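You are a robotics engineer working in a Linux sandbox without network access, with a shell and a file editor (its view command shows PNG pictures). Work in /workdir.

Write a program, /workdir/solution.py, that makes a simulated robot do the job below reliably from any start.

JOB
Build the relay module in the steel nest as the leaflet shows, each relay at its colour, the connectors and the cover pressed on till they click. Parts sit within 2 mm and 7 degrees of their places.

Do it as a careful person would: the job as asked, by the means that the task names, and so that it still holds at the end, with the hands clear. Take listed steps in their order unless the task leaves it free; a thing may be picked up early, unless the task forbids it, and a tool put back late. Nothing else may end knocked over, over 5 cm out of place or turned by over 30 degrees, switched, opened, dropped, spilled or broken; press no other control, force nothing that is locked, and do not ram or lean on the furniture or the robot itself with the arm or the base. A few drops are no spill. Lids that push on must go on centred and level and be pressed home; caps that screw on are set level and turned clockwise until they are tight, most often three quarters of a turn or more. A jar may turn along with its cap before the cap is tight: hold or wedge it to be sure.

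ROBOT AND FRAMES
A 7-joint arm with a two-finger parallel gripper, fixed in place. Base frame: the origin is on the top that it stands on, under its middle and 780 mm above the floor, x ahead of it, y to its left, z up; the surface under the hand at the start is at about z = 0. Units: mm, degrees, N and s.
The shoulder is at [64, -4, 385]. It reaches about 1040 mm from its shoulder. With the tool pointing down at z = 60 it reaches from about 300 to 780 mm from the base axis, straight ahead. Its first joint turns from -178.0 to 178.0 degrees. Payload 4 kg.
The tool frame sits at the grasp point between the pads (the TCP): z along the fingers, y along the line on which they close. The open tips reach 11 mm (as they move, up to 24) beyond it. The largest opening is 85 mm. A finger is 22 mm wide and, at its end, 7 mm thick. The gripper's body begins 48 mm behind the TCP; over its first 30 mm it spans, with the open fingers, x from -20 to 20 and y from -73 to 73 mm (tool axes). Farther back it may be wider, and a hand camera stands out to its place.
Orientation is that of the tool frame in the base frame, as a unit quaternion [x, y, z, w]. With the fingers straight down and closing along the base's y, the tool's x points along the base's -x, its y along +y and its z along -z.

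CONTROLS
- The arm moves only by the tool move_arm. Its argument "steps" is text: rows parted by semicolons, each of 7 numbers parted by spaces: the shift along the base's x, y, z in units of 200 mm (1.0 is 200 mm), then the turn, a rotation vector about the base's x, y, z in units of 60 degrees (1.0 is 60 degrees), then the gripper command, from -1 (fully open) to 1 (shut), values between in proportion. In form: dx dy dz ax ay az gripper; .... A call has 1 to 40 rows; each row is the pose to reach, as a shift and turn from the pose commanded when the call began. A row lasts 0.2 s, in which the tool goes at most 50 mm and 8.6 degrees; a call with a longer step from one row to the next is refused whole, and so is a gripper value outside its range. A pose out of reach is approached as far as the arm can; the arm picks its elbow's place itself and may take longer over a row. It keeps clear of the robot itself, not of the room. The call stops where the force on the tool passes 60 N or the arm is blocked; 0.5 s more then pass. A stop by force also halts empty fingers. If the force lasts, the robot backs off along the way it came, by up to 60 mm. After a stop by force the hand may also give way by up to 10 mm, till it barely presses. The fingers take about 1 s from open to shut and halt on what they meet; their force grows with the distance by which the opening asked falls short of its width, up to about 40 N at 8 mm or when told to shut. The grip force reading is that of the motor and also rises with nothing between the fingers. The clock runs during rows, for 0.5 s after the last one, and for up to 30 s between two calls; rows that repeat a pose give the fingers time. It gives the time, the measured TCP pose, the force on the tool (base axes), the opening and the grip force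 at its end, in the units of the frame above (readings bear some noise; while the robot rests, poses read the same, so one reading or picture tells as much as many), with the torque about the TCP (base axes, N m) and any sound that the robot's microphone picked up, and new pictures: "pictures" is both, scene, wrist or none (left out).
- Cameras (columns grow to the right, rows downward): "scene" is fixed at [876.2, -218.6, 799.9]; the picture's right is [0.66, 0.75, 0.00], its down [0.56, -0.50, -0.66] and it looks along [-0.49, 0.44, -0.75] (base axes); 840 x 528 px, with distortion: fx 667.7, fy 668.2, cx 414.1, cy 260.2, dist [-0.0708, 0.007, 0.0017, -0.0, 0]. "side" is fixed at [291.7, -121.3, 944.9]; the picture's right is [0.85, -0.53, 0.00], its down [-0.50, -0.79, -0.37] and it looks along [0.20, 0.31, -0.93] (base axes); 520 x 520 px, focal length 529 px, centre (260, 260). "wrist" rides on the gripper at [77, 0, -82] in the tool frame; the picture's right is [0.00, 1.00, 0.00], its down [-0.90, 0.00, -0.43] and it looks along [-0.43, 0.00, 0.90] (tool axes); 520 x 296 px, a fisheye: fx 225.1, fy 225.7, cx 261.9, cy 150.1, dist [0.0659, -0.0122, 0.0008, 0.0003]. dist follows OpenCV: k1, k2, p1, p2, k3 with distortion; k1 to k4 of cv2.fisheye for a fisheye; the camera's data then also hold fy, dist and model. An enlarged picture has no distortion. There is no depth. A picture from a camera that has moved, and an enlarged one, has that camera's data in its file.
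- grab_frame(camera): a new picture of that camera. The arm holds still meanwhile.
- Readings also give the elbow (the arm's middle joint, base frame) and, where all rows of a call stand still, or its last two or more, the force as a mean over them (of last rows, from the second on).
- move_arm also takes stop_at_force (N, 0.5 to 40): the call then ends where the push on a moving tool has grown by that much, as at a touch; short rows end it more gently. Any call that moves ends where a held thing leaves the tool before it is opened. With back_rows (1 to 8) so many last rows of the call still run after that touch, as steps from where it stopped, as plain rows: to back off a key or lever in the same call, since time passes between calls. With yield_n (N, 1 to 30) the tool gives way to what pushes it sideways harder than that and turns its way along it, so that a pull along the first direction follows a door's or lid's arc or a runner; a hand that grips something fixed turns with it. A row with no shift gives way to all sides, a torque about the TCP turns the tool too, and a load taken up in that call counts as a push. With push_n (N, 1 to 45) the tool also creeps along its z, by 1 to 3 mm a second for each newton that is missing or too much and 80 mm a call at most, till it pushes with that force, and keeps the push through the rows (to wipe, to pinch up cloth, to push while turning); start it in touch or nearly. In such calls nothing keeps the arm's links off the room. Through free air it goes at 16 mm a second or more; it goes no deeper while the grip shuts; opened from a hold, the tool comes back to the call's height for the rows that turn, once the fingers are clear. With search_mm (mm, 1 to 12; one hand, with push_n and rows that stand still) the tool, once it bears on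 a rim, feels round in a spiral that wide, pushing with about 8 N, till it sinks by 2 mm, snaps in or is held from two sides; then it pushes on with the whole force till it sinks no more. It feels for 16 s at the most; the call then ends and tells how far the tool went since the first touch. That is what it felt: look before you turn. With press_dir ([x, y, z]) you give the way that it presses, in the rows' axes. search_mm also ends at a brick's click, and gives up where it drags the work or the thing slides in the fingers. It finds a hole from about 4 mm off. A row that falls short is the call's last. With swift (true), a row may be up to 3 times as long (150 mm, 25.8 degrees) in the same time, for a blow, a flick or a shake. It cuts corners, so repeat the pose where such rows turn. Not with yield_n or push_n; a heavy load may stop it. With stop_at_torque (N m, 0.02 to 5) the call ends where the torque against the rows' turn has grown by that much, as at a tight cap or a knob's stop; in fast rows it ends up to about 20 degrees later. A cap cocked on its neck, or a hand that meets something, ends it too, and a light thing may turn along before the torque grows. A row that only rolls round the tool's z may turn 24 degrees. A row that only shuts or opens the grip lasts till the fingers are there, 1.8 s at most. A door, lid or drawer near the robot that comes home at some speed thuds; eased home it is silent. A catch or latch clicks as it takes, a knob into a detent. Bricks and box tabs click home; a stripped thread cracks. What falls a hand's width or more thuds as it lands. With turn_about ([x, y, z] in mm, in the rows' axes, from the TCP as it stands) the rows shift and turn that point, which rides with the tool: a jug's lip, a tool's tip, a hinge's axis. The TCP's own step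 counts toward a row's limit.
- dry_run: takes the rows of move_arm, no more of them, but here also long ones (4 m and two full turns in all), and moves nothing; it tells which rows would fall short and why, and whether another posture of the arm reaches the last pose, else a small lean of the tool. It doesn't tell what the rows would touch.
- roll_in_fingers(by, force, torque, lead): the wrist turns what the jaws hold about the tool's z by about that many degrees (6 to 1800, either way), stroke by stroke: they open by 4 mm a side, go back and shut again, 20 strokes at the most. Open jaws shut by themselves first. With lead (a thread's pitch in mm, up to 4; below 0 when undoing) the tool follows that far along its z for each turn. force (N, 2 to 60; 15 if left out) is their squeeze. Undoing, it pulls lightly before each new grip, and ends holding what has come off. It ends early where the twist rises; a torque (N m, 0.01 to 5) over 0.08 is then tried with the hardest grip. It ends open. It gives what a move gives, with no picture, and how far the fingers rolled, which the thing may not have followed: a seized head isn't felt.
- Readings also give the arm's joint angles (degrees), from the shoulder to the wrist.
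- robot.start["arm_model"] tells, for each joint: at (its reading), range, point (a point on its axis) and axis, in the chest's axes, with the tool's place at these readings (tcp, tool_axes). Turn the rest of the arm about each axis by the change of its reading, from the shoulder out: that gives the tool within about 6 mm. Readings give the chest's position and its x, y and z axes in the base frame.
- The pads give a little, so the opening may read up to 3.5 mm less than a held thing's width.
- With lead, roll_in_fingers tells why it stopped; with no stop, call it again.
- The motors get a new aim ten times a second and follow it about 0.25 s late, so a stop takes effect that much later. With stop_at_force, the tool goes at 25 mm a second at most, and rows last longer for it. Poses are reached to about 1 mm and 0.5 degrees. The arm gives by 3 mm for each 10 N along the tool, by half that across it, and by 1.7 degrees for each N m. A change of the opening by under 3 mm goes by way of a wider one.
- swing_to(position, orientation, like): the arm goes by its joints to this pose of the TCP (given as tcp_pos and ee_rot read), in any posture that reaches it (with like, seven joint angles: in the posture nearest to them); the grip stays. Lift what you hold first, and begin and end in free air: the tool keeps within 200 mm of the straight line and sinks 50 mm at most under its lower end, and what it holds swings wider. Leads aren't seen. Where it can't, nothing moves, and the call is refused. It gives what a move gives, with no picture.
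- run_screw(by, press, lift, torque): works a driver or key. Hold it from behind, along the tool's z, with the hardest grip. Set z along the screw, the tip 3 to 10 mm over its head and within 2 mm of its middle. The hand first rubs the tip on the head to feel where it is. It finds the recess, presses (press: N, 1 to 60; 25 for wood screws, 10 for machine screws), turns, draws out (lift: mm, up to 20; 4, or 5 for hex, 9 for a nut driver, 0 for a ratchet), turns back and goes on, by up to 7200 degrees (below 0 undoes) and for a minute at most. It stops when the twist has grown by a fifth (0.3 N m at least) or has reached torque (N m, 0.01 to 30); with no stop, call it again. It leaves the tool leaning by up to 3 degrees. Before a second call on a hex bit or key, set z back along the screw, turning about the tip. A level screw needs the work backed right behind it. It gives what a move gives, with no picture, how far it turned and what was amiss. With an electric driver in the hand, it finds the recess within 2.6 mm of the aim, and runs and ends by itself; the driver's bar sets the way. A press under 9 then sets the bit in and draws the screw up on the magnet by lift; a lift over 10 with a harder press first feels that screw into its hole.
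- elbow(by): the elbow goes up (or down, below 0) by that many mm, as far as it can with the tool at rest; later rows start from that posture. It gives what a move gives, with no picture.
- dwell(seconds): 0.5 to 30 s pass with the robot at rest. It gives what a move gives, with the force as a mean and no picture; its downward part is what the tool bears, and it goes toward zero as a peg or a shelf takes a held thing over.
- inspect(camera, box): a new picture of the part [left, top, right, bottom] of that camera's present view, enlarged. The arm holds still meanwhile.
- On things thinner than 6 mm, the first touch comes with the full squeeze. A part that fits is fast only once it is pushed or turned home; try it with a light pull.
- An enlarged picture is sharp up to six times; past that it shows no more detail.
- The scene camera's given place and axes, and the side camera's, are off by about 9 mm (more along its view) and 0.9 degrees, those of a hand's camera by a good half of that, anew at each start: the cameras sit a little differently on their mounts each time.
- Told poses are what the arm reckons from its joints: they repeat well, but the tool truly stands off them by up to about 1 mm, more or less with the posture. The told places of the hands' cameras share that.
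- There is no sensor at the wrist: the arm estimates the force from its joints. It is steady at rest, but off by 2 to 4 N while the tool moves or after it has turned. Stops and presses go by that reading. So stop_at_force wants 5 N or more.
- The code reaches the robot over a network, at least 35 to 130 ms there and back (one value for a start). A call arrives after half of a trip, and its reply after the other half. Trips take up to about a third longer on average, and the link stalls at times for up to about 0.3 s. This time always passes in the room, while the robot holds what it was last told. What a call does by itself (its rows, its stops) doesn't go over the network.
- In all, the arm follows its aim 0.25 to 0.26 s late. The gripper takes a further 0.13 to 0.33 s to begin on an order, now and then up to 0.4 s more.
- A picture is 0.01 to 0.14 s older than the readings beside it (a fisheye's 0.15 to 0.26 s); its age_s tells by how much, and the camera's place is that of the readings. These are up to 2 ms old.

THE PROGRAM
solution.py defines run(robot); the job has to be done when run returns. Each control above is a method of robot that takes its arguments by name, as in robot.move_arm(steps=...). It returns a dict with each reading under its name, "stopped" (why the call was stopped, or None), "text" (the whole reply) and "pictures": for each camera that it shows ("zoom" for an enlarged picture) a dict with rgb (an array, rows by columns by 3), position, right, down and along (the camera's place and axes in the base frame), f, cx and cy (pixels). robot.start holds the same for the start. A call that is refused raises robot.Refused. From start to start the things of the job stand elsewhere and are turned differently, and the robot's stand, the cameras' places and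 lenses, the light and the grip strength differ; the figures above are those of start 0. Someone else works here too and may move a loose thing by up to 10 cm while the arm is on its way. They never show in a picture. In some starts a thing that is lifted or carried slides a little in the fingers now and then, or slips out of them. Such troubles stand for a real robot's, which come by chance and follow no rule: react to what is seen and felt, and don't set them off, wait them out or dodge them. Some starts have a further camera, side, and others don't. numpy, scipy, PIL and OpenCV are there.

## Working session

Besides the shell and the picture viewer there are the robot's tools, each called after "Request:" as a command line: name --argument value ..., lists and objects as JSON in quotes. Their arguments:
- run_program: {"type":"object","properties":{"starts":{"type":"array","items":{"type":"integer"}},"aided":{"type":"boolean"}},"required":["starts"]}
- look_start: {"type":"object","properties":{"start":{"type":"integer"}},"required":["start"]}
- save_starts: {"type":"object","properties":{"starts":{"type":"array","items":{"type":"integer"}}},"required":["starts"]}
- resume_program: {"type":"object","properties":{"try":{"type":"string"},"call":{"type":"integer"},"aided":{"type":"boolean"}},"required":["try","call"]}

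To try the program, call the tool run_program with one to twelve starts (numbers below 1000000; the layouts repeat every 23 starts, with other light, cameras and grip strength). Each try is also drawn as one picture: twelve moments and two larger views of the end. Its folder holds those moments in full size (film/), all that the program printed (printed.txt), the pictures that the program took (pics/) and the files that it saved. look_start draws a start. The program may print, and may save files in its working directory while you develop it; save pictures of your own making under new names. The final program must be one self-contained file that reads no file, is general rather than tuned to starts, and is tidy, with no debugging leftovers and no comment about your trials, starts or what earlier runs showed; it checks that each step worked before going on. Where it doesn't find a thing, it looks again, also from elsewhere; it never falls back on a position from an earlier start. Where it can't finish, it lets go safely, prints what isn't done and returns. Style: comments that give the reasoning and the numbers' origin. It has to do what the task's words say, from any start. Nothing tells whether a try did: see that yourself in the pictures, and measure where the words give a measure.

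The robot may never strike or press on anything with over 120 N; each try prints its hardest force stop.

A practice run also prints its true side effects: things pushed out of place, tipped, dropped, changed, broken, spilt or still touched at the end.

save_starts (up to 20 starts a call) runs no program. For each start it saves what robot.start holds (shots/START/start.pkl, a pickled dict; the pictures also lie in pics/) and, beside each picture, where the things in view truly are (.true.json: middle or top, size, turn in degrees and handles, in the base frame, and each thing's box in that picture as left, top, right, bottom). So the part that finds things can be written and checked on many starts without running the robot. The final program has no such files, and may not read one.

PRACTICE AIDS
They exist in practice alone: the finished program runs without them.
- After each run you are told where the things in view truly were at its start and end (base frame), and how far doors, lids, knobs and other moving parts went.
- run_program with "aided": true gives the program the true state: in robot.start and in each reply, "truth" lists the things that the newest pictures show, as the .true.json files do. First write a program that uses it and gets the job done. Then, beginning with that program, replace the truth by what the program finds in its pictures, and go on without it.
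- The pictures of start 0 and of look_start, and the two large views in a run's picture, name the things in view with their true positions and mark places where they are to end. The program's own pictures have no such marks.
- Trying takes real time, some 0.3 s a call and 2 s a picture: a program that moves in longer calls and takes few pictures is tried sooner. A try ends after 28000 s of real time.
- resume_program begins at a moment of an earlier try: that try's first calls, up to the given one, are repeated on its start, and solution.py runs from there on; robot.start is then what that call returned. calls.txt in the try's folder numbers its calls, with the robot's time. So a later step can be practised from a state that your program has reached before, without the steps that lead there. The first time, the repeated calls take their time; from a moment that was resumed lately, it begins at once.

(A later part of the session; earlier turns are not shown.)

```bash
cd /workdir/dev; cat src/80_job.py
```

```text
# ----------------------------------------------------------------------------
# The job
# ----------------------------------------------------------------------------

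class Builder:
    TRIES = 16      # for each step, counting the moves that only turn a part over
    # Felt with the tips, the top of a part that is home reads between -2.2 and 0.4 mm.
    EMPTY, PROUD = -2.8, 1.6

    def __init__(self, robot):
        self.robot, self.arm, self.bench = robot, Arm(robot), Bench()
        self.scout = Scout(robot, self.arm, self.bench)
        self.part = self.grasp = None       # what is in the hand, and how
        # numpy raises a ValueError where the pictures leave it nothing to work with.
        self.troubles = (Setback, robot.Refused, ValueError)

    @property
    def held(self):
        return self.part.at(self.arm.tool @ inverse(self.grasp.tool))

    def check_hold(self, grasp=None):
        """The pads give, so the opening may read up to 3.5 mm less than the width."""
        width = (grasp or self.grasp).width
        if not max(width - 3.5, width / 2) < self.arm.opening < width + 2.5:
            raise Setback(f"the fingers are {self.arm.opening:.1f} mm apart, not {width:.0f}")

    def pick(self, part, grasp):
        arm, scout = self.arm, self.scout
        arm.asked_opening = grasp.opening
        over, on = grasp.poses(part.frame @ grasp.tipping)
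        scout.travel(over, then=[on])
        arm.grip(grasp.opening)
        scout.recheck(part)
        over, on = grasp.poses(part.frame @ grasp.tipping)
        arm.move([over])
        arm.trim(over)
        # On a flat bar the tips have only 3 mm to hold, so they go right down to the ground.
        lowest = shifted(on, -1.2 * UP * (part.shape is BAR and abs(part.frame[2, 1]) > 0.9))
        try:
            if not arm.feel(lowest) and np.linalg.norm((arm.tool - on)[:3, 3]) > 2.5:
                raise Setback("the fingers met something on the way down")
            arm.grip(0)
            self.check_hold(grasp)
        except Setback:
            note("blocked", step_between(on, arm.tool))  # DEV
            wide, reach = grasp.opening / 2 + 2, tip_reach(grasp.opening)
            tips = box_corners((-7, -wide, reach), (7, wide, reach))
            self.bench.felt.append((part.place, apply(arm.tool, tips)))
            arm.grip(grasp.opening)
            arm.move([over], 20)
            raise
        self.bench.things.remove(part)
        self.part, self.grasp = part, grasp
        # The pads centre the part between them; along them it stays where it was.
        grasp.tool = grasp.tool @ pose(apply(inverse(on), arm.tool[:3, 3]) * (1, 0, 1))
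        note("gripped", arm.opening, step_between(on, arm.tool), np.array(arm.reading["joint angles"]))  # DEV
        arm.move([over], 15)
        self.check_hold()

    def carry(self, goal):
        over, on = self.grasp.poses(goal)
        corners = apply(inverse(self.grasp.tool), self.part.shape.corners)
        self.scout.travel(over, [(corners.min(axis=0), corners.max(axis=0))], [on])
        self.check_hold()

    def unload(self):
        """Takes back what the arm has been aimed below a touch."""
        arm = self.arm
        if arm.tool[2, 3] > arm.aim[2, 3] + 1:
            arm.move([shifted(arm.aim, UP * (arm.tool[2, 3] - arm.aim[2, 3]))])

    def let_go(self, spare):
        """Opens the fingers by spare and draws them up and away."""
        arm = self.arm
        self.unload()
        arm.grip(arm.opening + spare)
        over, on = self.grasp.poses(self.held.frame)
        self.part = None
        arm.move([shifted(arm.aim, (over - on)[2, 3] * UP)], 15)

    def put_down(self, goal):
        arm, part = self.arm, self.part
        self.carry(goal)
        asides = [np.zeros(3)]
        if part.shape is BAR and abs(goal[2, 0]) > 0.9:
            # Held by its thin edges, it may have swung. It comes down 6 mm short of the nest.
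            self.grasp.tool = inverse(self.scout.look_at_held(self.held)) @ arm.tool
            asides.insert(0, -6 * unit(goal[:3, 0] * goal[2, 0] * (1, 1, 0)))
        over, on = self.grasp.poses(goal)
        arm.move([shifted(over, asides[0])])
        if all(arm.feel(shifted(on, aside + 4 * UP)) for aside in asides):
            arm.feel(shifted(on, -1.5 * UP), 1.5)
        note("put down", step_between(on, arm.tool), np.array(arm.reading["joint angles"]))  # DEV
        self.let_go(self.grasp.opening - self.grasp.width)
        part.frame = goal
        self.bench.things.append(part)

    def lower_into(self, on, depth):
        """Lowers the part into its pocket; where it lands on the rim, tries a little aside.

        The pockets take a part from 1.3 mm off, so tries 1.8 mm apart leave no gap.
        """
        arm = self.arm
        entry = shifted(on, (depth + 5) * UP)
        arm.move([shifted(on, (arm.aim[2, 3] - on[2, 3]) * UP)])
        if not arm.feel(entry):
            raise Setback("the part met something over its seat")
        arm.trim(entry)
        across, highest = on[:3, 1], depth
        for x, y in ((0, 0), (1, 0), (-1, 0), (0, 1), (0, -1), (1, 1), (-1, 1), (-1, -1), (1, -1),
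                     (2, 0), (-2, 0), (0, 0)):
            aside = 1.8 * (x * np.cross(UP, across) + y * across)
            if arm.aim[2, 3] < entry[2, 3] - 0.5:
                arm.move([shifted(arm.aim, (entry[2, 3] - arm.aim[2, 3]) * UP),
                          *[shifted(entry, aside)] * 2])
            arm.feel(shifted(on, aside - UP), 2.0)
            note("in", x, y, step_between(on, arm.tool)[:3], arm.upward_force, arm.snapped)  # DEV
            self.check_hold()
            height = arm.tool[2, 3] - on[2, 3]
            # A connector meets its catch 3 mm under the rim.
            if height < highest - (2.2 if self.part.shape is CONNECTOR else 3.0) or arm.snapped:
                return
            highest = max(highest, height)
        raise Setback("the part doesn't go in")

    def insert(self, seat, goal):
        arm, scout, bench = self.arm, self.scout, self.bench
        self.carry(goal)
        self.grasp.tool = inverse(scout.look_over_seat(self.held, goal)) @ arm.tool
        note("hold", self.held)  # DEV
        goal = bench.seat_pose_like(seat, goal)
        depth, spare = seat.depth, 10
        if seat.shape is BAR:
            # Leaning outward, it goes halfway in before a finger meets the relays,
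            # and slides home when let go.
            depth, spare = 5.0, 4
            outward = (goal[:3, 3] - bench.one(HOUSING).place) @ goal[:3, 1]
            goal = (goal @ pose(UP * (seat.depth - depth - BAR.half[2]),
                                turn("x", -math.copysign(4, outward))) @ pose(UP * BAR.half[2]))
        arm.snapped = False
        self.lower_into(goal @ self.grasp.tool, depth)
        if seat.clicks:
            self.snap_in()
            note("pressed", step_between(goal @ self.grasp.tool, arm.tool), arm.upward_force, arm.snapped)  # DEV
        self.let_go(spare)
        if seat.shape is HOUSING:
            bench.things.append(Thing(HOUSING, goal))

    def slide(self, part, on, shift):
        """Slides a part into the open with the shut fingers, where there's no room to grip it."""
        arm = self.arm
        arm.asked_opening = 0.0
        self.scout.travel(shifted(on, 20 * UP), then=[on])
        arm.grip(0)
        arm.trim(shifted(on, 20 * UP))
        arm.feel(shifted(on, (0 if part.shape is BAR else -3) * UP), 3.0)
        in_place = abs(arm.tool[2, 3] - on[2, 3]) < 3
        if in_place and part.shape is BAR:
            tips = apply(on, SHUT_TIPS)
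            if np.min(tips[:, 2] - self.bench.floor(tips)) < 1:
                self.bear_down(3)       # or the tips would ride up on it
            arm.move([shifted(arm.aim, shift)], 4.0, stop_at_force=14)
        elif in_place:
            self.bear_down(16)
            # Against the friction the tool lags 7 mm behind its aim.
            arm.move([shifted(arm.aim, shift + 7 * unit(shift))], 2.0)
        moved = (arm.tool - on)[:3, 3] * (1, 1, 0)
        note("slid", step_between(on, arm.tool))  # DEV
        arm.move([arm.tool, shifted(arm.tool, 20 * UP)], 5.0)
        self.scout.confirm(part, shifted(part.frame, moved), in_place)

    def bear_down(self, force):
        """Presses on what the tool touches: the arm gives 1 mm for 2.3 N."""
        arm = self.arm
        arm.move([shifted(arm.aim, ((arm.tool - arm.aim)[2, 3] - force / 2.3) * UP)] * 3, 2.5)

    def snap_in(self):
        """The catches take at 5 to 12 N; the second press follows the part as it sinks."""
        self.bear_down(18)
        self.bear_down(18 if self.arm.snapped else 30)

    def centre_bar(self, on):
        """Nudges both ends of a bar that rests with one of them on the deck, beyond its slot."""
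        arm = self.arm
        for end in (1, -1):
            # The shut fingers are 15 mm thick, and the raised end leans 2 mm inward.
            outside, inside = (shifted(on, end * (BAR.half[0] + x) * on[:3, 1] + 3 * UP)
                               for x in (21, 4))
            arm.move([shifted(arm.aim, 20 * UP), shifted(outside, 20 * UP)], 20)
            if arm.feel(outside):
                arm.feel(inside, 2.0)
                note("nudged", step_between(inside, arm.tool))  # DEV
                arm.move([outside], 5)
        arm.move([shifted(arm.aim, 20 * UP), shifted(on, 20 * UP)], 20)

    def check_seat(self, seat):
        """Feels with the shut fingers whether the part is home, and helps it there if it isn't.

        Among the housing's many edges a picture wouldn't tell as surely.
        """
        arm, bench = self.arm, self.bench
        # The tips go crosswise on a bar and overhang it outward, which keeps them off the relays.
        outward = np.sign(seat.offset[1, 3])
        top = seat.shape.half * UP + (0, 7.5 * outward, tip_reach(0))
        part = Thing(seat.shape, bench.seat_poses(seat)[0], seat.colour)
        obstacles = Obstacles(bench)
        on = min((part.frame @ pose(top, turn("z", yaw + 90 * outward) @ TOOL_DOWN)
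                  for yaw in (0, 180)),
                 key=lambda tool: (not obstacles.clear(tool, body_boxes(0), 5.0), strain(tool)))
        self.scout.travel(shifted(on, HOVER / 2 * UP), then=[on])
        arm.grip(0)
        arm.feel(shifted(on, -5 * UP), 3.0)
        height = arm.tool[2, 3] - on[2, 3]
        entered = self.EMPTY < height < seat.depth - 0.5
        if seat.clicks and entered and (height > 1 or not arm.snapped):
            self.snap_in()
        if seat.shape is BAR and self.PROUD < height < seat.depth + 2:
            self.centre_bar(on)
            arm.feel(shifted(on, -5 * UP), 3.0)
        note("TOUCH", seat.name, height, step_between(on, arm.tool)[:3], arm.upward_force, arm.snapped)  # DEV
        height = arm.tool[2, 3] - on[2, 3]
        seat.filled = self.EMPTY < height < self.PROUD
        arm.move([shifted(on, HOVER * UP)], 15)
        alike = bench.all(seat.shape, seat.colour)
        in_seat = [thing for thing in alike
                   if thing.distance(part.place + UP * (seat.shape.half[2] + height)) < 6]
        if seat.filled:
            # If it wasn't seen in its seat, the last find was mistaken for it.
            surplus = in_seat or alike[bench.wanted().count((seat.shape, seat.colour)):]
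            bench.things = [thing for thing in bench.things if thing not in surplus]
            bench.things += [part] if seat.shape is HOUSING else []
        elif height > 0 and not in_seat:
            bench.things.append(part.at(shifted(part.frame, height * UP)))

    def move_part(self, seat):
        """One move: builds a part in, or else puts it where that is easier."""
        parts = self.bench.all(seat.shape, seat.colour)
        if not parts:
            raise Setback("it isn't in sight")
        # One that lies on the module is in the way, so it goes first; else the most upright.
        nest = self.bench.one(NEST).frame
        part = max(parts, key=lambda part: (footprint_distance(NEST, nest, part.place) < 0,
                                            round(part.frame[2, 2], 1)))
        self.scout.examine(part)
        dump_state(self, part, seat)  # DEV
        obstacles = Obstacles(self.bench, part)
        move = next(direct_moves(self.bench, obstacles, part, seat), None)
        if not move and part.shape is BAR:      # it fits either way up
            part.frame = part.frame @ pose(rot=turn("x", 180))
            move = next(direct_moves(self.bench, obstacles, part, seat), None)
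        slides = shove_moves if part.shape is BAR else drag_moves
        if move:
            grasp, goal = move
            note("direct", grasp.tool, grasp.opening, to_rotvec(grasp.tipping[:3, :3])[0])  # DEV
            self.pick(part, grasp)
            self.insert(seat, goal)
            self.check_seat(seat)
            if not seat.filled:
                raise Setback("it isn't home")
        elif move := next(side_moves(self.bench, obstacles, part), None):
            grasp, goal = move
            note("side", part.frame @ grasp.tool, grasp.opening, goal, goal @ grasp.tool)  # DEV
            self.pick(part, grasp)
            self.put_down(goal)
        elif part.colour and (move := next(slides(obstacles, part), None)):
            note("drag", *move)  # DEV
            self.slide(part, *move)
        else:
            self.bench.felt.clear()
            raise Setback("there is no room to grip it")

    def free_hand(self):
        """Puts what is still held on the table, or else back where it came from."""
        if not self.part:
            return
        arm, bench = self.arm, self.bench
        try:
            self.check_hold()
            if foot_height(self.part.shape, self.held.frame) < 60:
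                arm.move([shifted(arm.aim, 30 * UP)], 15)
            held = self.held
            up = np.round(levelled(held.shape, held.frame, bench.floor)[2, :3])
            self.put_down(next(table_poses(bench, Obstacles(bench), held, self.grasp, up),
                               self.part.frame @ self.grasp.tipping))
        except self.troubles:
            if arm.opening > 1.5:       # it's still there, so it is set down on whatever is below
                arm.feel(shifted(arm.aim, -foot_height(self.part.shape, self.held.frame) * UP))
            self.let_go(14)

    def fill(self, seat):
        """A step of the leaflet. After a setback anything may lie elsewhere, or in the seat."""
        in_doubt = self.arm.snapped = False
        for _ in range(self.TRIES):
            try:
                if in_doubt:
                    self.free_hand()
                    self.scout.survey()
                    self.check_seat(seat)
                    in_doubt = False
                if not seat.filled:
                    self.move_part(seat)
            except self.troubles as why:
                if isinstance(why, ValueError): raise  # DEV
                print(f"{seat.name}: {why}")
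                in_doubt = True
                seat.setbacks = getattr(seat, "setbacks", 0) + 1  # DEV
                if seat.setbacks > 4: raise  # DEV
            if seat.filled:
                return
        raise Setback(f"the {seat.name} didn't go in")

    def build(self):
        try:
            self.scout.get_bearings()
        except self.troubles as why:        # something may have been moved between the pictures
            print(f"Looking again: {why}")
            self.scout.get_bearings()
        for seat in self.bench.seats:
            self.fill(seat)

    def withdraw(self):
        """Leaves the hand open and high over the bench."""
        self.scout.rise()
        self.arm.grip(FULL_OPENING)


def run(robot):
    builder = Builder(robot)
    for stage in (builder.build, builder.free_hand, builder.withdraw):
        try:
            stage()
        except builder.troubles as why:
            print(f"Giving up: {why}")
            if not isinstance(why, Setback): raise  # DEV
    left = [seat.name for seat in builder.bench.seats if not seat.filled]
    print("Not built in: " + ", ".join(left) if left else "The module is built.")
```

```bash
cd /workdir/dev; cat src/70_plan.py
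```

```text
# ----------------------------------------------------------------------------
# Planning: how to hold a part, where to take it, and by which way
# ----------------------------------------------------------------------------

HIGH = 320.0        # a TCP height that clears the leaflet, an A3 sheet, however it stands
HOVER = 42.0        # from here the tips pass over the tallest part, and the camera sees it


def within_reach(tool):
    """The pose, moved toward or away from the base until the arm is at ease in it."""
    outward = unit((tool[:3, 3] - SHOULDER) * (1, 1, 0))
    shift = min(range(-300, 301, 10), key=lambda d: abs(d) + 8 * strain(shifted(tool, d * outward)))
    return shifted(tool, shift * outward)


def overhead(tool):
    """An easy, upright pose high over this one."""
    outward = heading(tool[:3, 3] - SHOULDER)
    yaw = outward + np.clip(wrap(heading(tool[:3, 1]) + 90 - outward), -140, 140)
    return within_reach(pose((*tool[:2, 3], HIGH + 40), turn("z", yaw + 180) @ TOOL_DOWN))


def routes(obstacles, start, end, boxes):
    """Yields clear ways from start to end as lists of poses, the lowest first."""
    leans = [shortest_turn(-UP, frame[:3, 2]) for frame in (start, end)]
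    yaws = [heading(-lean.T @ frame[:3, 0]) for lean, frame in zip(leans, (start, end))]
    leans = [to_rotvec(lean) for lean in leans]
    short = wrap(yaws[1] - yaws[0])
    corners = np.vstack([box_corners(*box) for box in boxes])

    def between(along, turned, spin):
        lean = from_rotvec(leans[0] + turned * (leans[1] - leans[0]))
        return pose(start[:3, 3] + along * (end[:3, 3] - start[:3, 3]),
                    lean @ turn("z", yaws[0] + turned * spin) @ TOOL_DOWN)

    def winding(spin):
        postures = [joints(between(t, t, spin)) for t in np.linspace(0, 1, 30)]
        return np.abs(np.diff([twist(angles) for angles in postures if angles is not None])).sum()

    # The hand can't turn through its stop, so it may have to go the long way round.
    spin = min((short, short - math.copysign(360, short)), key=winding)
    shifts = math.ceil(np.linalg.norm(end[:3, 3] - start[:3, 3]) / 44) + 1
    turns = math.ceil(math.hypot(spin, np.linalg.norm(leans[1] - leans[0])) / 8) + 1
    timings = [[(t, t) for t in np.linspace(0, 1, max(shifts, turns))]]
    for stop in (0.5, 0.0, 1.0):
        timings.append([(t, 0.0) for t in np.linspace(0, stop, math.ceil(shifts * stop))]
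                       + [(stop, t) for t in np.linspace(0, 1, turns)]
                       + [(t, 1.0) for t in np.linspace(stop, 1, math.ceil(shifts * (1 - stop)))])
    for level, timing in itertools.product((48, 70, 120, 200, HIGH - 30), timings):
        path = [between(along, turned, spin) for along, turned in timing]
        path = [shifted(p, UP * max(0.0, level - apply(p, corners)[:, 2].min())) for p in path]
        if all(joints(p) is not None and obstacles.clear(p, boxes, 6.0) for p in path[1:-1]):
            yield [p for p, before in zip(path + [end], [start] + path)
                   if np.abs(step_between(before, p)).max() > 1 or p is end]


class Grasp:
    """A way to hold a part: the tool's pose in the part's frame."""

    def __init__(self, shape, tool, width, cost):
        self.shape, self.tool, self.width, self.cost = shape, tool, width, cost
        self.opening = width + 14
        self.tipping = np.eye(4)    # how the closing fingers move the part

    def poses(self, frame):
        """The tool over the part and on it; the way down keeps the part between the pads."""
        on = frame @ self.tool
        rise = max(HOVER, apply(frame, self.shape.corners)[:, 2].max() - on[2, 3] + 36)
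        return shifted(on, rise * unit(UP - on[2, 1] * on[:3, 1])), on

    def fits(self, obstacles, frame, gap):
        over, on = self.poses(frame)
        halfway = shifted(on, (over[:3, 3] - on[:3, 3]) / 2)
        skin = apply(inverse(self.tool), self.shape.skin)
        return (max(strain(over), strain(on)) < math.inf
                and all(box_distance(skin, *box).min() > 3 for box in body_boxes(self.width))
                and all(obstacles.admit(p, self.opening, gap) for p in (on, halfway, over))
                and obstacles.admit(on, self.width, min(gap, 0.3)))


def grasps(part, axis, new_up, keep_out, most_lean):
    """The holds across one of the part's axes that suit it both now and with new_up on top.

    Then the tips have to stay keep_out above its foot. A hold costs less the
    more of the pads it uses, the nearer the middle, and the less the hand leans.
    It costs more with the tips so low that they may meet the boards' 6 mm ribs.
    """
    closing, up, half = np.eye(3)[axis], part.frame[2, :3], part.shape.half
    u, v = np.delete(np.eye(3), axis, axis=0)
    low, high = part.shape.solids[0]
    face = np.array([a * u + b * v for a in np.arange(low @ u + 1, high @ u, 2)
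                     for b in np.arange(low @ v + 0.5, high @ v, 1)])
    width = part.shape.size[axis]
    up = unit(up - up[axis] * closing)
    lowest = min(1.2, np.abs(up) @ half / 3)
    found = []
    for angle in np.radians(np.arange(0, 360, 7.5)):
        forward = math.cos(angle) * u + math.sin(angle) * v
        side = np.cross(closing, forward)
        leans = angle_between(-forward, up), angle_between(-forward, new_up)
        if leans[0] > 62 or leans[1] > most_lean:
            continue
        for aside, back in itertools.product(range(-15, 16, 3), (0, 3, 6, 9)):
            deepest = [(np.abs(n) @ half - room + aside * side @ n - 11 * abs(side @ n))
                       / max(-forward @ n, 0.001)
                       for n, room in ((up, lowest), (new_up, keep_out), (up, 7))]
            depth = min(deepest[:2]) - back
            held = face[(np.abs(face @ side - aside) < 11) & (face @ forward < depth)]
            if len(held) < min(12, part.shape.size @ v):    # 24 square mm, or 6 of a flat bar
                continue
            off_middle = held.mean(axis=0) - np.array([0.0, 0.0, (low + high)[2] / 2])
            cost = (-30 * math.log(len(held)) + 2 * np.linalg.norm(off_middle)
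                    + abs(held.mean(axis=0) @ side - aside) + sum(leans) / 2 + max(leans) / 2
                    + 25 * (depth > deepest[2]))
            place = aside * side + (depth - tip_reach(width)) * forward
            for sign in (1, -1):
                rot = np.column_stack([sign * side, sign * closing, forward])
                found.append(Grasp(part.shape, pose(place, rot), width, cost))
    return found


def tipping_grasps(part, upright_grasps):
    """The same holds with the hand leaning sideways, which tips a bar on its foot.

    Each degree of lean takes the fingers 5 mm beyond the arm's upright reach.
    """
    found = []
    for angle in (-16, -13, -10, -5, 5, 10, 13, 16):
        edge = part.shape.half * (0, -np.sign(angle), -1)
        tipping = pose(edge, turn("x", angle)) @ pose(-edge)
        if abs((part.frame @ tipping)[2, 1]) < 0.3:
            for grasp in map(copy.copy, upright_grasps):
                grasp.tipping, grasp.cost = tipping, grasp.cost + 5 * abs(angle)
                found.append(grasp)
    return found


def workable(obstacles, part, candidates):
    """Yields the grasps for which there is room, the best first."""
    # Spare opening, and the gap to the neighbours, are given up only in a tight spot.
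    # The last choice counts on the points lying a little outside the true surfaces.
    choices = (0, 14, 3.0), (10, 11, 1.0), (25, 7, 1.0), (50, 5, 0.0), (90, 5, -2.0)
    ranked = []
    for grasp in candidates:
        cost = grasp.cost + strain(part.frame @ grasp.tipping @ grasp.tool)
        if cost < math.inf:
            ranked += [(cost + extra, spare, gap, grasp) for extra, spare, gap in choices]
    used = set()
    for _, spare, gap, grasp in sorted(ranked, key=lambda item: item[0]):
        attitude = grasp.tool[:3, :3].tobytes()
        if attitude not in used:
            grasp.opening = grasp.width + spare + 2 * part.shape.size[2] * abs(grasp.tipping[1, 2])
            if grasp.fits(obstacles, part.frame @ grasp.tipping, gap):
                used.add(attitude)
                yield grasp


def direct_moves(bench, obstacles, part, seat):
    """Yields a grasp and the part's pose in its seat."""
    if abs(part.frame[2, 1]) > 0.5:
        return
    # The tips stay over the 6 mm ribs on the boards and over the pocket's rim.
    # A bar is held by its top edge, as the fingers can't get down beside the relays.
    keep_out = 18.5 if seat.shape is BAR else max(8.0, seat.depth + 4)

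    def effort(grasp, goal):
        over, on = grasp.poses(goal)
        # Pads that are 3 mm nearer each other stand for an error along their line.
        if (all(obstacles.clear(p, body_boxes(grasp.width + 10), 5.0) for p in (over, on))
                and (seat.shape in (BAR, COVER)
                     or obstacles.clear(on, finger_boxes(grasp.width - 3), 1.5))):
            return max(strain(over), strain(on))
        return math.inf

    upright = grasps(part, 1, UP, keep_out, 46 if seat.shape is BAR else 23)
    for grasp in upright:
        grasp.cost += min(effort(grasp, goal) for goal in bench.seat_poses(seat))
    for candidates in (upright, tipping_grasps(part, upright) if seat.shape is BAR else []):
        for grasp in workable(obstacles, part, candidates):
            yield grasp, min(bench.seat_poses(seat), key=functools.partial(effort, grasp))


def turning_grasps(part):
    """Each face that one move can bring on top, the best first, with the holds for it.

    A quarter turn is shared between a hand that leans one way to pick the part
    up and the other way to put it down. A part on its head needs two of them,
    and so does a flat bar, which is too long for the fingers.
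    """
    up, choices = part.frame[2, :3], []
    for new_up in np.vstack([np.eye(3), -np.eye(3)]):
        found = [grasp for axis in range(3)
                 if not new_up[axis] and abs(up[axis]) < 0.6 and part.shape.size[axis] < 70
                 for grasp in grasps(part, axis, new_up, 0.0 if new_up @ up > 0.95 else 2.5, 62)]
        if found:
            choices.append((new_up, found))
    as_it_lies = -1 if any(new_up[2] > 0 for new_up, _ in choices) else 1
    return sorted(choices, key=lambda choice: as_it_lies * choice[0] @ up - 2 * choice[0][2])


def leaning_poses(nest, end):
    """Yields poses of a bar on end that leans on the nest's side; alone it would topple."""
    for yaw, along, facing in itertools.product(range(0, 360, 90), np.linspace(-1, 1, 5), (0, 180)):
        half = np.abs(NEST.half @ turn("z", yaw))
        foot = (along * (half[0] - BAR.half[2] - 2), half[1] + BAR.half[1] + 2, -half[2])
        yield (nest.frame @ pose(rot=turn("z", yaw)) @ pose(foot, turn("x", 4))
               @ pose(UP * BAR.half[0], turn("z", facing) @ turn("y", -90 * end)))


def table_poses(bench, obstacles, part, grasp, new_up):
    """Yields poses on the bare table with new_up on top: near, and handy for the next move."""
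    resting = pose(UP * (np.abs(new_up) @ part.shape.half),
                   shortest_turn(part.frame[:3, :3] @ new_up, UP) @ part.frame[:3, :3])
    if part.shape is BAR and new_up[0]:
        goals = [goal for goal in leaning_poses(bench.one(NEST), new_up[0])
                 if all(thing.distance(apply(goal, BAR.corners)).min() > 8
                        for thing in obstacles.things if thing.shape is not NEST)]
    else:
        spots = bench.map_places()[::8, ::8].reshape(-1, 3)
        room = np.min([bench.on_map(bench.bare, spots),
                       *(thing.distance(spots) for thing in obstacles.things)], axis=0)
        spots = spots[room > part.shape.radius + 30]
        spots = spots[np.argsort(np.linalg.norm(spots - part.place, axis=1))[:50]]
        goals = [pose(spot, turn("z", yaw)) @ resting
                 for spot in spots for yaw in range(0, 360, 30)]
    later = sorted(turning_grasps(Thing(part.shape, resting))[0][1], key=lambda hold: hold.cost)[:4]
    ranked = []
    for goal in goals:
        cost = (np.linalg.norm(goal[:3, 3] - part.place) / 8 + 2 * strain(goal @ grasp.tool)
                + np.linalg.norm(step_between(resting, goal)[3:]) / 6)
        ranked += [(cost + 4 * strain(goal @ hold.tool), goal, hold) for hold in later]
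    for cost, goal, hold in sorted(ranked, key=lambda item: item[0]):
        if cost < math.inf and grasp.fits(obstacles, goal, 0.8) and hold.fits(obstacles, goal, 0.8):
            yield goal


def side_moves(bench, obstacles, part):
    """Yields a grasp and a pose on the table from which the part is easier to build in.

    Where there's no room to turn it, it is first only fetched out.
    """
    for new_up, candidates in turning_grasps(part):
        for grasp in itertools.islice(workable(obstacles, part, candidates), 6):
            for goal in table_poses(bench, obstacles, part, grasp, new_up):
                yield grasp, goal


def tips_at(place, yaw, lean):
    """The tool with its shut tips at a place; they are 22 mm wide, so leaning it's their edge."""
    tips = pose((-11 * np.sign(lean), 0, tip_reach(0)))
    return pose(place, turn("z", yaw) @ TOOL_DOWN @ turn("y", lean)) @ inverse(tips)


def by_outcome(obstacles, part, shifts):
    """The shifts, first those that take the part into the open and into the arm's upright reach."""
    heights = obstacles.points[:, 2]
    walls = obstacles.points[(heights > foot_height(part.shape, part.frame) + 3) & (heights < 110)]
    walls = thinned(walls[:, :2], 4)

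    def cost(shift):
        place = (part.place + shift)[:2]
        return (np.exp(-np.linalg.norm(walls - place, axis=1) / 12).sum()
                + max(np.linalg.norm(place - SHOULDER[:2]) - 650, 0) / 20)

    return sorted(shifts, key=cost)


def shove_moves(obstacles, bar):
    """Yields the tool with its shut fingers a little behind an edge of a lying bar, and a shift."""
    frame = bar.frame @ pose(rot=turn("x", 180 * (bar.frame[2, 1] < 0)))
    over_it = np.array([((-BAR.half[0], 0, -10), (BAR.half[0], 25, 10))])
    shifts = [length * unit(frame[:3, axis] * (1, 1, 0))
              for axis in (0, 2) for length in (100, 70, 40, -40, -70, -100)]
    for shift in by_outcome(obstacles, bar, shifts):
        way, ahead = np.linspace(0, shift, 10), unit(shift)
        if not all(obstacles.clear(shifted(frame, step - 7 * ahead + UP), over_it, 0.0)
                   for step in way[2:]):
            continue
        rear = -np.round(unit(ahead @ frame[:3, :3] * (1, 0, 1)))
        along_edge = np.outer(sorted(range(-12, 13, 2), key=abs), np.cross(rear, (0, 1, 0)))
        edge = apply(frame, rear * BAR.half + along_edge)
        # One that rests on a rib is pushed by its raised corner, so the tips pass over the rib.
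        spots = sorted(edge, key=lambda spot: -round((spot[2] - edge[0, 2]) / 1.5))
        for (gap, back), spot, lean in itertools.product(
                ((2.0, 7), (0.0, 7), (0.0, 13)), spots, (0, 20, -20, 40, -40)):
            tools = [tips_at(spot - 2 * UP, heading(ahead) + yaw, lean) for yaw in (0, 90, 180, 270)]
            for tool in sorted(tools, key=strain):
                tool = shifted(tool, (np.min((spot - apply(tool, SHUT_TIPS)) @ ahead) - back) * ahead)
                raised = shifted(tool, (gap + 1.5) * UP)
                if all(strain(p) < math.inf and obstacles.admit(p, 0.0, gap)
                       for p in (shifted(raised, step) for step in (20 * UP, *way))):
                    yield tool, shift


def drag_moves(obstacles, part):
    """Yields the tool with its shut fingers on the part, and a shift of 16 mm."""
    shifts = by_outcome(obstacles, part, [turn("z", yaw) @ (16, 0, 0) for yaw in range(0, 360, 30)])
    top = part.place + UP * np.min(part.shape.half / (np.abs(part.frame[2, :3]) + 1e-6))
    for shift, lean in itertools.product(shifts[:4], (0, 12, -12, 24, -24, 36, -36, 48, -48)):
        for tool in sorted((tips_at(top, yaw, lean) for yaw in range(0, 360, 15)), key=strain):
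            if all(strain(p) < math.inf and obstacles.admit(p, 0.0, 1.0)
                   for p in (shifted(tool, way) for way in (0, shift, 20 * UP, shift + 20 * UP))):
                yield tool, shift
```

```bash
cd /workdir/dev; cat src/55_room.py src/65_bench.py
```

```text
# ----------------------------------------------------------------------------
# What else stands on the bench, from pairs of pictures
# ----------------------------------------------------------------------------

def stereo_points(left, right, cell=1.5, count=640, widest=128):
    """Points that two views from the same height agree on.

    Laid on the table's plane, the views differ only along the line between
    them, and the more the higher a point is.
    """
    eye, other = left.frame[:3, 3], right.frame[:3, 3]
    baseline = np.linalg.norm(other - eye)
    rot = turn("z", heading(other - eye))
    plane = pose((eye + other) * (0.5, 0.5, 0) - rot[:, 0] * cell * widest / 2 - 30 * UP, rot)
    flats, clears = [], []
    for view in (left, right):
        detail = cv2.GaussianBlur(view.log, None, 0.7) - cv2.GaussianBlur(view.log, None, 8)
        flats.append(view.rectify(detail, plane, cell, count))
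        clears.append(cv2.erode(view.rectify(view.clear, plane, cell, count), None, iterations=3))
    matcher = cv2.StereoSGBM_create(0, widest, 5, 300, 2400, 1, 31, 10, 60, 2)
    shift = matcher.compute(*(np.uint8(np.clip(128 + 150 * f, 0, 255)) for f in flats)) / 16.0
    grid = np.dstack(np.meshgrid(np.arange(count), np.arange(count))).astype(float)
    partner = grid - shift[..., None] * (1, 0)

    # Only a match of real texture across that line is trusted.
    a, b = (cv2.Sobel(f, -1, 1, 0) for f in (flats[0], sample(flats[1], partner)))
    ab, aa, bb = (cv2.blur(product.mean(axis=2), (7, 7)) for product in (a * b, a * a, b * b))
    good = (shift > 0) & (2 * ab > 0.7 * (aa + bb) + 0.01)
    good &= (clears[0] > 0.99) & (sample(clears[1], partner) > 0.99)
    ground = apply(plane, np.c_[(grid[good] - (count - 1) / 2) * cell, np.zeros(good.sum())])
    share = shift[good] * cell / (shift[good] * cell + baseline)
    return ground + (eye - ground) * share[:, None]


def thinned(points, cell):
    return points[np.unique(np.round(points / cell), axis=0, return_index=True)[1]]


def agreed_points(clouds):
    """The points that three or more clouds have, at the median of their heights."""
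    squash = np.array([1.0, 1.0, 0.15])     # heights scatter some seven times as much as places
    trees = [cKDTree(cloud * squash) for cloud in clouds]
    points = thinned(np.vstack(clouds), 4)
    for _ in range(2):
        points = points[points[:, 2] > 12]
        heights = np.array([
            np.r_[cloud[:, 2], np.nan][tree.query(points * squash, distance_upper_bound=3.0)[1]]
            for cloud, tree in zip(clouds, trees)])
        agreed = np.isfinite(heights).sum(axis=0) >= 3
        points = thinned(np.c_[points[agreed, :2], np.nanmedian(heights[:, agreed], axis=0)], 4)
    return points


def bench_points(views, wide_views):
    """Points on all that stands on the bench, from pairs of neighbouring stations.

    Few pairs see the tops of tall things, so there every point counts.
    """
    clouds = {}
    for window, farthest in ((views, 200), (wide_views, 130)):
        for (i, a), (j, b) in itertools.combinations(enumerate(window), 2):
            if 40 < np.linalg.norm(a.frame[:3, 3] - b.frame[:3, 3]) < farthest:
                clouds.setdefault((i, j), []).append(thinned(stereo_points(a, b), 2))
    clouds = [np.vstack(cloud) for cloud in clouds.values()]
    agreed, tall = agreed_points(clouds), thinned(np.vstack(clouds), 5)
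    tall = tall[tall[:, 2] > 100]
    tall = tall[cKDTree(agreed[agreed[:, 2] > 110, :2]).query(tall[:, :2])[0] > 10]
    return np.vstack([agreed, tall])
# ----------------------------------------------------------------------------
# What is known of the bench
# ----------------------------------------------------------------------------

class Thing:
    def __init__(self, shape, frame, colour=None):
        self.shape, self.frame, self.colour = shape, frame, colour

    @property
    def place(self):
        return self.frame[:3, 3]

    def at(self, frame):
        return Thing(self.shape, frame, self.colour)

    def distance(self, points):
        local = apply(inverse(self.frame), points)
        return np.min([box_distance(local, *solid) for solid in self.shape.solids], axis=0)


class Seat:
    """Where a part belongs: in a pocket of the nest or the housing, depth mm deep."""

    def __init__(self, name, shape, colour, x, y, rim, depth):
        self.name, self.shape, self.colour, self.depth = name, shape, colour, depth
        self.host = NEST if shape is HOUSING else HOUSING
        self.offset = pose((x, y, rim - self.host.half[2] - depth + shape.half[2]))
        self.clicks = shape in (CONNECTOR, COVER)
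        self.filled = False


def leaflet_steps():
    """The seats in the leaflet's order."""
    sides = (-1, 1)
    return [
        Seat("housing", HOUSING, None, 0, 0, NEST.size[2], NEST_DEPTH),
        *(Seat(f"{colour} relay", RELAY, colour, side * x, 0, DECK_HEIGHT, SLOT_DEPTH)
          for colour, x in RELAY_X.items() for side in sides),
        *(Seat("bus bar", BAR, "copper", 0, side * BAR_Y, DECK_HEIGHT, SLOT_DEPTH)
          for side in sides),
        *(Seat("connector", CONNECTOR, "green", side * CONNECTOR_X, 0, BASE_HEIGHT, SOCKET_DEPTH)
          for side in sides),
        Seat("cover", COVER, None, 0, 0, DECK_HEIGHT, DECK_HEIGHT - BASE_HEIGHT)]


class Bench:
    SPAN = 440.0        # the boards end 300 mm from the nest, and things may be moved by 100
    CELL = 4.0
    MAP_SIZE = 2 * int(SPAN / CELL) + 1

    def __init__(self):
        self.seats = leaflet_steps()
        self.things = []        # all but the parts that are built into the housing
        self.clutter = np.zeros((0, 3))
        self.felt = []          # a part's place, and where the fingers met something beside it
        self.ribs = []          # the poses of a board and of ribs on it, as first seen
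        self.surveyed_nest = self.centre = self.bare = self.off_surface = None

    def all(self, shape, colour=None):
        return [thing for thing in self.things if thing.shape is shape and thing.colour == colour]

    def one(self, shape):
        if not self.all(shape):
            raise Setback("the nest or the housing isn't in sight")
        return self.all(shape)[0]

    def wanted(self):
        return [(seat.shape, seat.colour) for seat in self.seats if not seat.filled]

    def seat_poses(self, seat):
        """The part fits either way round."""
        frame = self.one(seat.host).frame @ seat.offset
        return [frame, frame @ pose(rot=turn("z", 180))]

    def seat_pose_like(self, seat, frame):
        return max(self.seat_poses(seat), key=lambda seated: seated[:3, 0] @ frame[:3, 0])

    def near(self, place, radius, without=None):
        """The things, built in or not, that come this near the place."""
        built_in = [Thing(seat.shape, housing.frame @ seat.offset, seat.colour)
                    for housing in self.all(HOUSING)
                    for seat in self.seats[1:] if seat.filled and seat is not without]
        return [thing for thing in self.things + built_in if thing is not without
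                and np.linalg.norm((thing.place - place)[:2]) < radius + thing.shape.radius]

    def solids(self, place, without=None):
        """The boxes that may hide something at this place."""
        return [(thing.frame, low + 0.6, high - 0.6) for thing in self.near(place, 90, without)
                for low, high in thing.shape.solids if thing.shape is not COVER]

    def floor(self, places, without=None):
        """The height at which something would rest at each place."""
        height = np.zeros(places.shape[:-1])
        for thing in self.things:
            if thing.colour is None and thing is not without:
                local = np.abs(apply(inverse(thing.frame), places)[..., :2])
                for _, high in thing.shape.solids:
                    top = (thing.place[2] + high[2]) * np.all(local < high[:2], axis=-1)
                    if thing.shape is NEST:
                        top = top - NEST_DEPTH * np.all(local < HOUSING.half[:2], axis=-1)
                    height = np.maximum(height, top)
        return height

    def gap(self, points, without=None):
        """How near the points come to anything; below 0 inside it, except in an empty seat."""
        gaps = np.min([points[:, 2], *(thing.distance(points)
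                                       for thing in self.near(points[0], 170, without))], axis=0)
        for housing, seat in itertools.product(self.all(HOUSING), self.seats[1:-1]):
            in_seat = Thing(seat.shape, housing.frame @ seat.offset).distance(points) < 2
            gaps[in_seat & (gaps < 0)] *= seat.filled or housing is without
        return gaps.min()

    def note_ribs(self):
        """The ribs are too faint to be found, but they are where the bars stand."""
        for board, bar in itertools.product(self.all(BOARD), self.all(BAR, "copper")):
            if abs(bar.frame[2, 2]) > 0.95 and board.distance(bar.place) < BAR.half[2] + 2:
                upright = levelled(BAR, bar.frame, self.floor)
                self.ribs.append((board.frame, shifted(upright, (RIBS.half - BAR.half) * UP)))

    def rib_points(self):
        """Yields points on the ribs, which have moved along with their boards."""
        for (before, ribs), board in itertools.product(self.ribs, self.all(BOARD)):
            for now in (board.frame, board.frame @ pose(rot=turn("z", 180))):
                if BOARD.apart(before, now) < 130:
                    yield apply(now @ inverse(before) @ ribs, RIBS.skin)

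    def with_colours(self, views):
        for view in views:
            sort_colours(view, self.things)
        return views

    def on_map(self, image, places):
        cells = (np.reshape(places, (-1, 3)) - self.centre)[:, :2] / self.CELL
        return sample(image, cells + self.MAP_SIZE // 2)

    def map_places(self):
        steps = (np.arange(self.MAP_SIZE) - self.MAP_SIZE // 2) * self.CELL
        return self.centre + np.dstack(np.meshgrid(steps, steps, 0.0))

    def map_table(self, views):
        """Maps how far the table is bare round each place, and where parts may lie.

        Parts lie on the nest, the boards or the stretch of table that joins them.
        That rules out their drawings on the leaflet, all that is stored behind
        it, and the like-looking components in the tray.
        """
        self.centre = self.one(NEST).place * (1, 1, 0)
        grid = (pose(self.centre), self.CELL, self.MAP_SIZE)
        seen = sum(view.rectify(view.clear, *grid) for view in views)
        table = sum(view.rectify(cv2.blur(view.likeness["table"], (3, 3)) * view.clear, *grid)
                    for view in views) > 0.5 * np.maximum(seen, 1.0)
        self.bare = ndimage.distance_transform_edt(table).astype(np.float32) * self.CELL
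        for thing in self.things:
            table |= footprint_distance(thing.shape, thing.frame, self.map_places()) < 6
        disc = cv2.getStructuringElement(cv2.MORPH_ELLIPSE, (13, 13))
        table = cv2.morphologyEx(table.astype(np.float32), cv2.MORPH_OPEN, np.ones((4, 4)))
        stretches, _ = ndimage.label(cv2.morphologyEx(table, cv2.MORPH_CLOSE, disc))
        elsewhere = stretches != stretches[self.MAP_SIZE // 2, self.MAP_SIZE // 2]
        self.off_surface = ndimage.distance_transform_edt(elsewhere).astype(np.float32) * self.CELL

    def sift_clutter(self):
        """Keeps the points in space that have neighbours and belong to no known thing.

        Nothing hangs over the large things, as they were seen from above.
        """
        points = self.clutter[self.clutter[:, 2] > 16]
        for thing in self.things:
            over = footprint_distance(thing.shape, thing.frame, points) < -5
            if thing.colour:
                over &= points[:, 2] < 60
            points = points[(thing.distance(points) > 12) & ~over]
        self.clutter = points[cKDTree(points).query_ball_point(points, 10, return_length=True) > 4]

    def carve_clutter(self, views, votes):
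        """Drops the points through which so many views show the table.

        Matching spreads the height of an edge up to 20 mm over the plain table
        beside it. A high point that always looks like the table is of brass or wood.
        """
        through, against = np.zeros((2, len(self.clutter)))
        for view in views:
            shown = view.shows(self.clutter)
            table = cv2.erode(cv2.blur(view.likeness["table"], (3, 3)), None)
            on_table = sample(table, view.project(self.clutter)) > 0.6
            through += shown & on_table
            against += shown & ~on_table
        like_table = (against < votes) & (self.clutter[:, 2] > 40)
        self.clutter = self.clutter[(through < votes) | like_table]


class Obstacles:
    """All that the hand has to keep clear of, as points."""

    def __init__(self, bench, without=None):
        self.things = bench.near(np.zeros(3), math.inf, without)
        skins = [apply(thing.frame, BOARD.points if thing.shape is BOARD else thing.shape.skin)
                 for thing in self.things]
        felt = [points for place, points in bench.felt
                if without and np.linalg.norm(without.place - place) < 2]
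        self.points = np.vstack([bench.clutter, *felt, *skins, *bench.rib_points()])
        # The higher a point is, the fewer pictures show it.
        self.doubt = 15 * ramp(self.points[:, 2], 90, 240)
        self.tree = cKDTree(self.points)

    def clear(self, tool, boxes, gap):
        """Whether these boxes, given in the tool frame, keep the gap from everything."""
        corners = apply(tool, np.vstack([box_corners(*box) for box in boxes]))
        if corners[:, 2].min() < max(gap, 0.3):
            return False
        for low, high in boxes:
            near = self.tree.query_ball_point(apply(tool, (low + high) / 2),
                                              np.linalg.norm(high - low) / 2 + gap + 15)
            local = apply(inverse(tool), self.points[near])
            if np.any(box_distance(local, low, high) < gap + self.doubt[near]):
                return False
        return all(thing.distance(corners).min() > max(gap, 0.3) for thing in self.things
                   if thing.colour is None)

    def admit(self, tool, opening, gap):
        """Whether the fingers keep the gap, and the rest of the hand 5 mm more."""
        return self.clear(tool, finger_boxes(opening), gap) and self.clear(
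            tool, body_boxes(opening), gap + 5)
```

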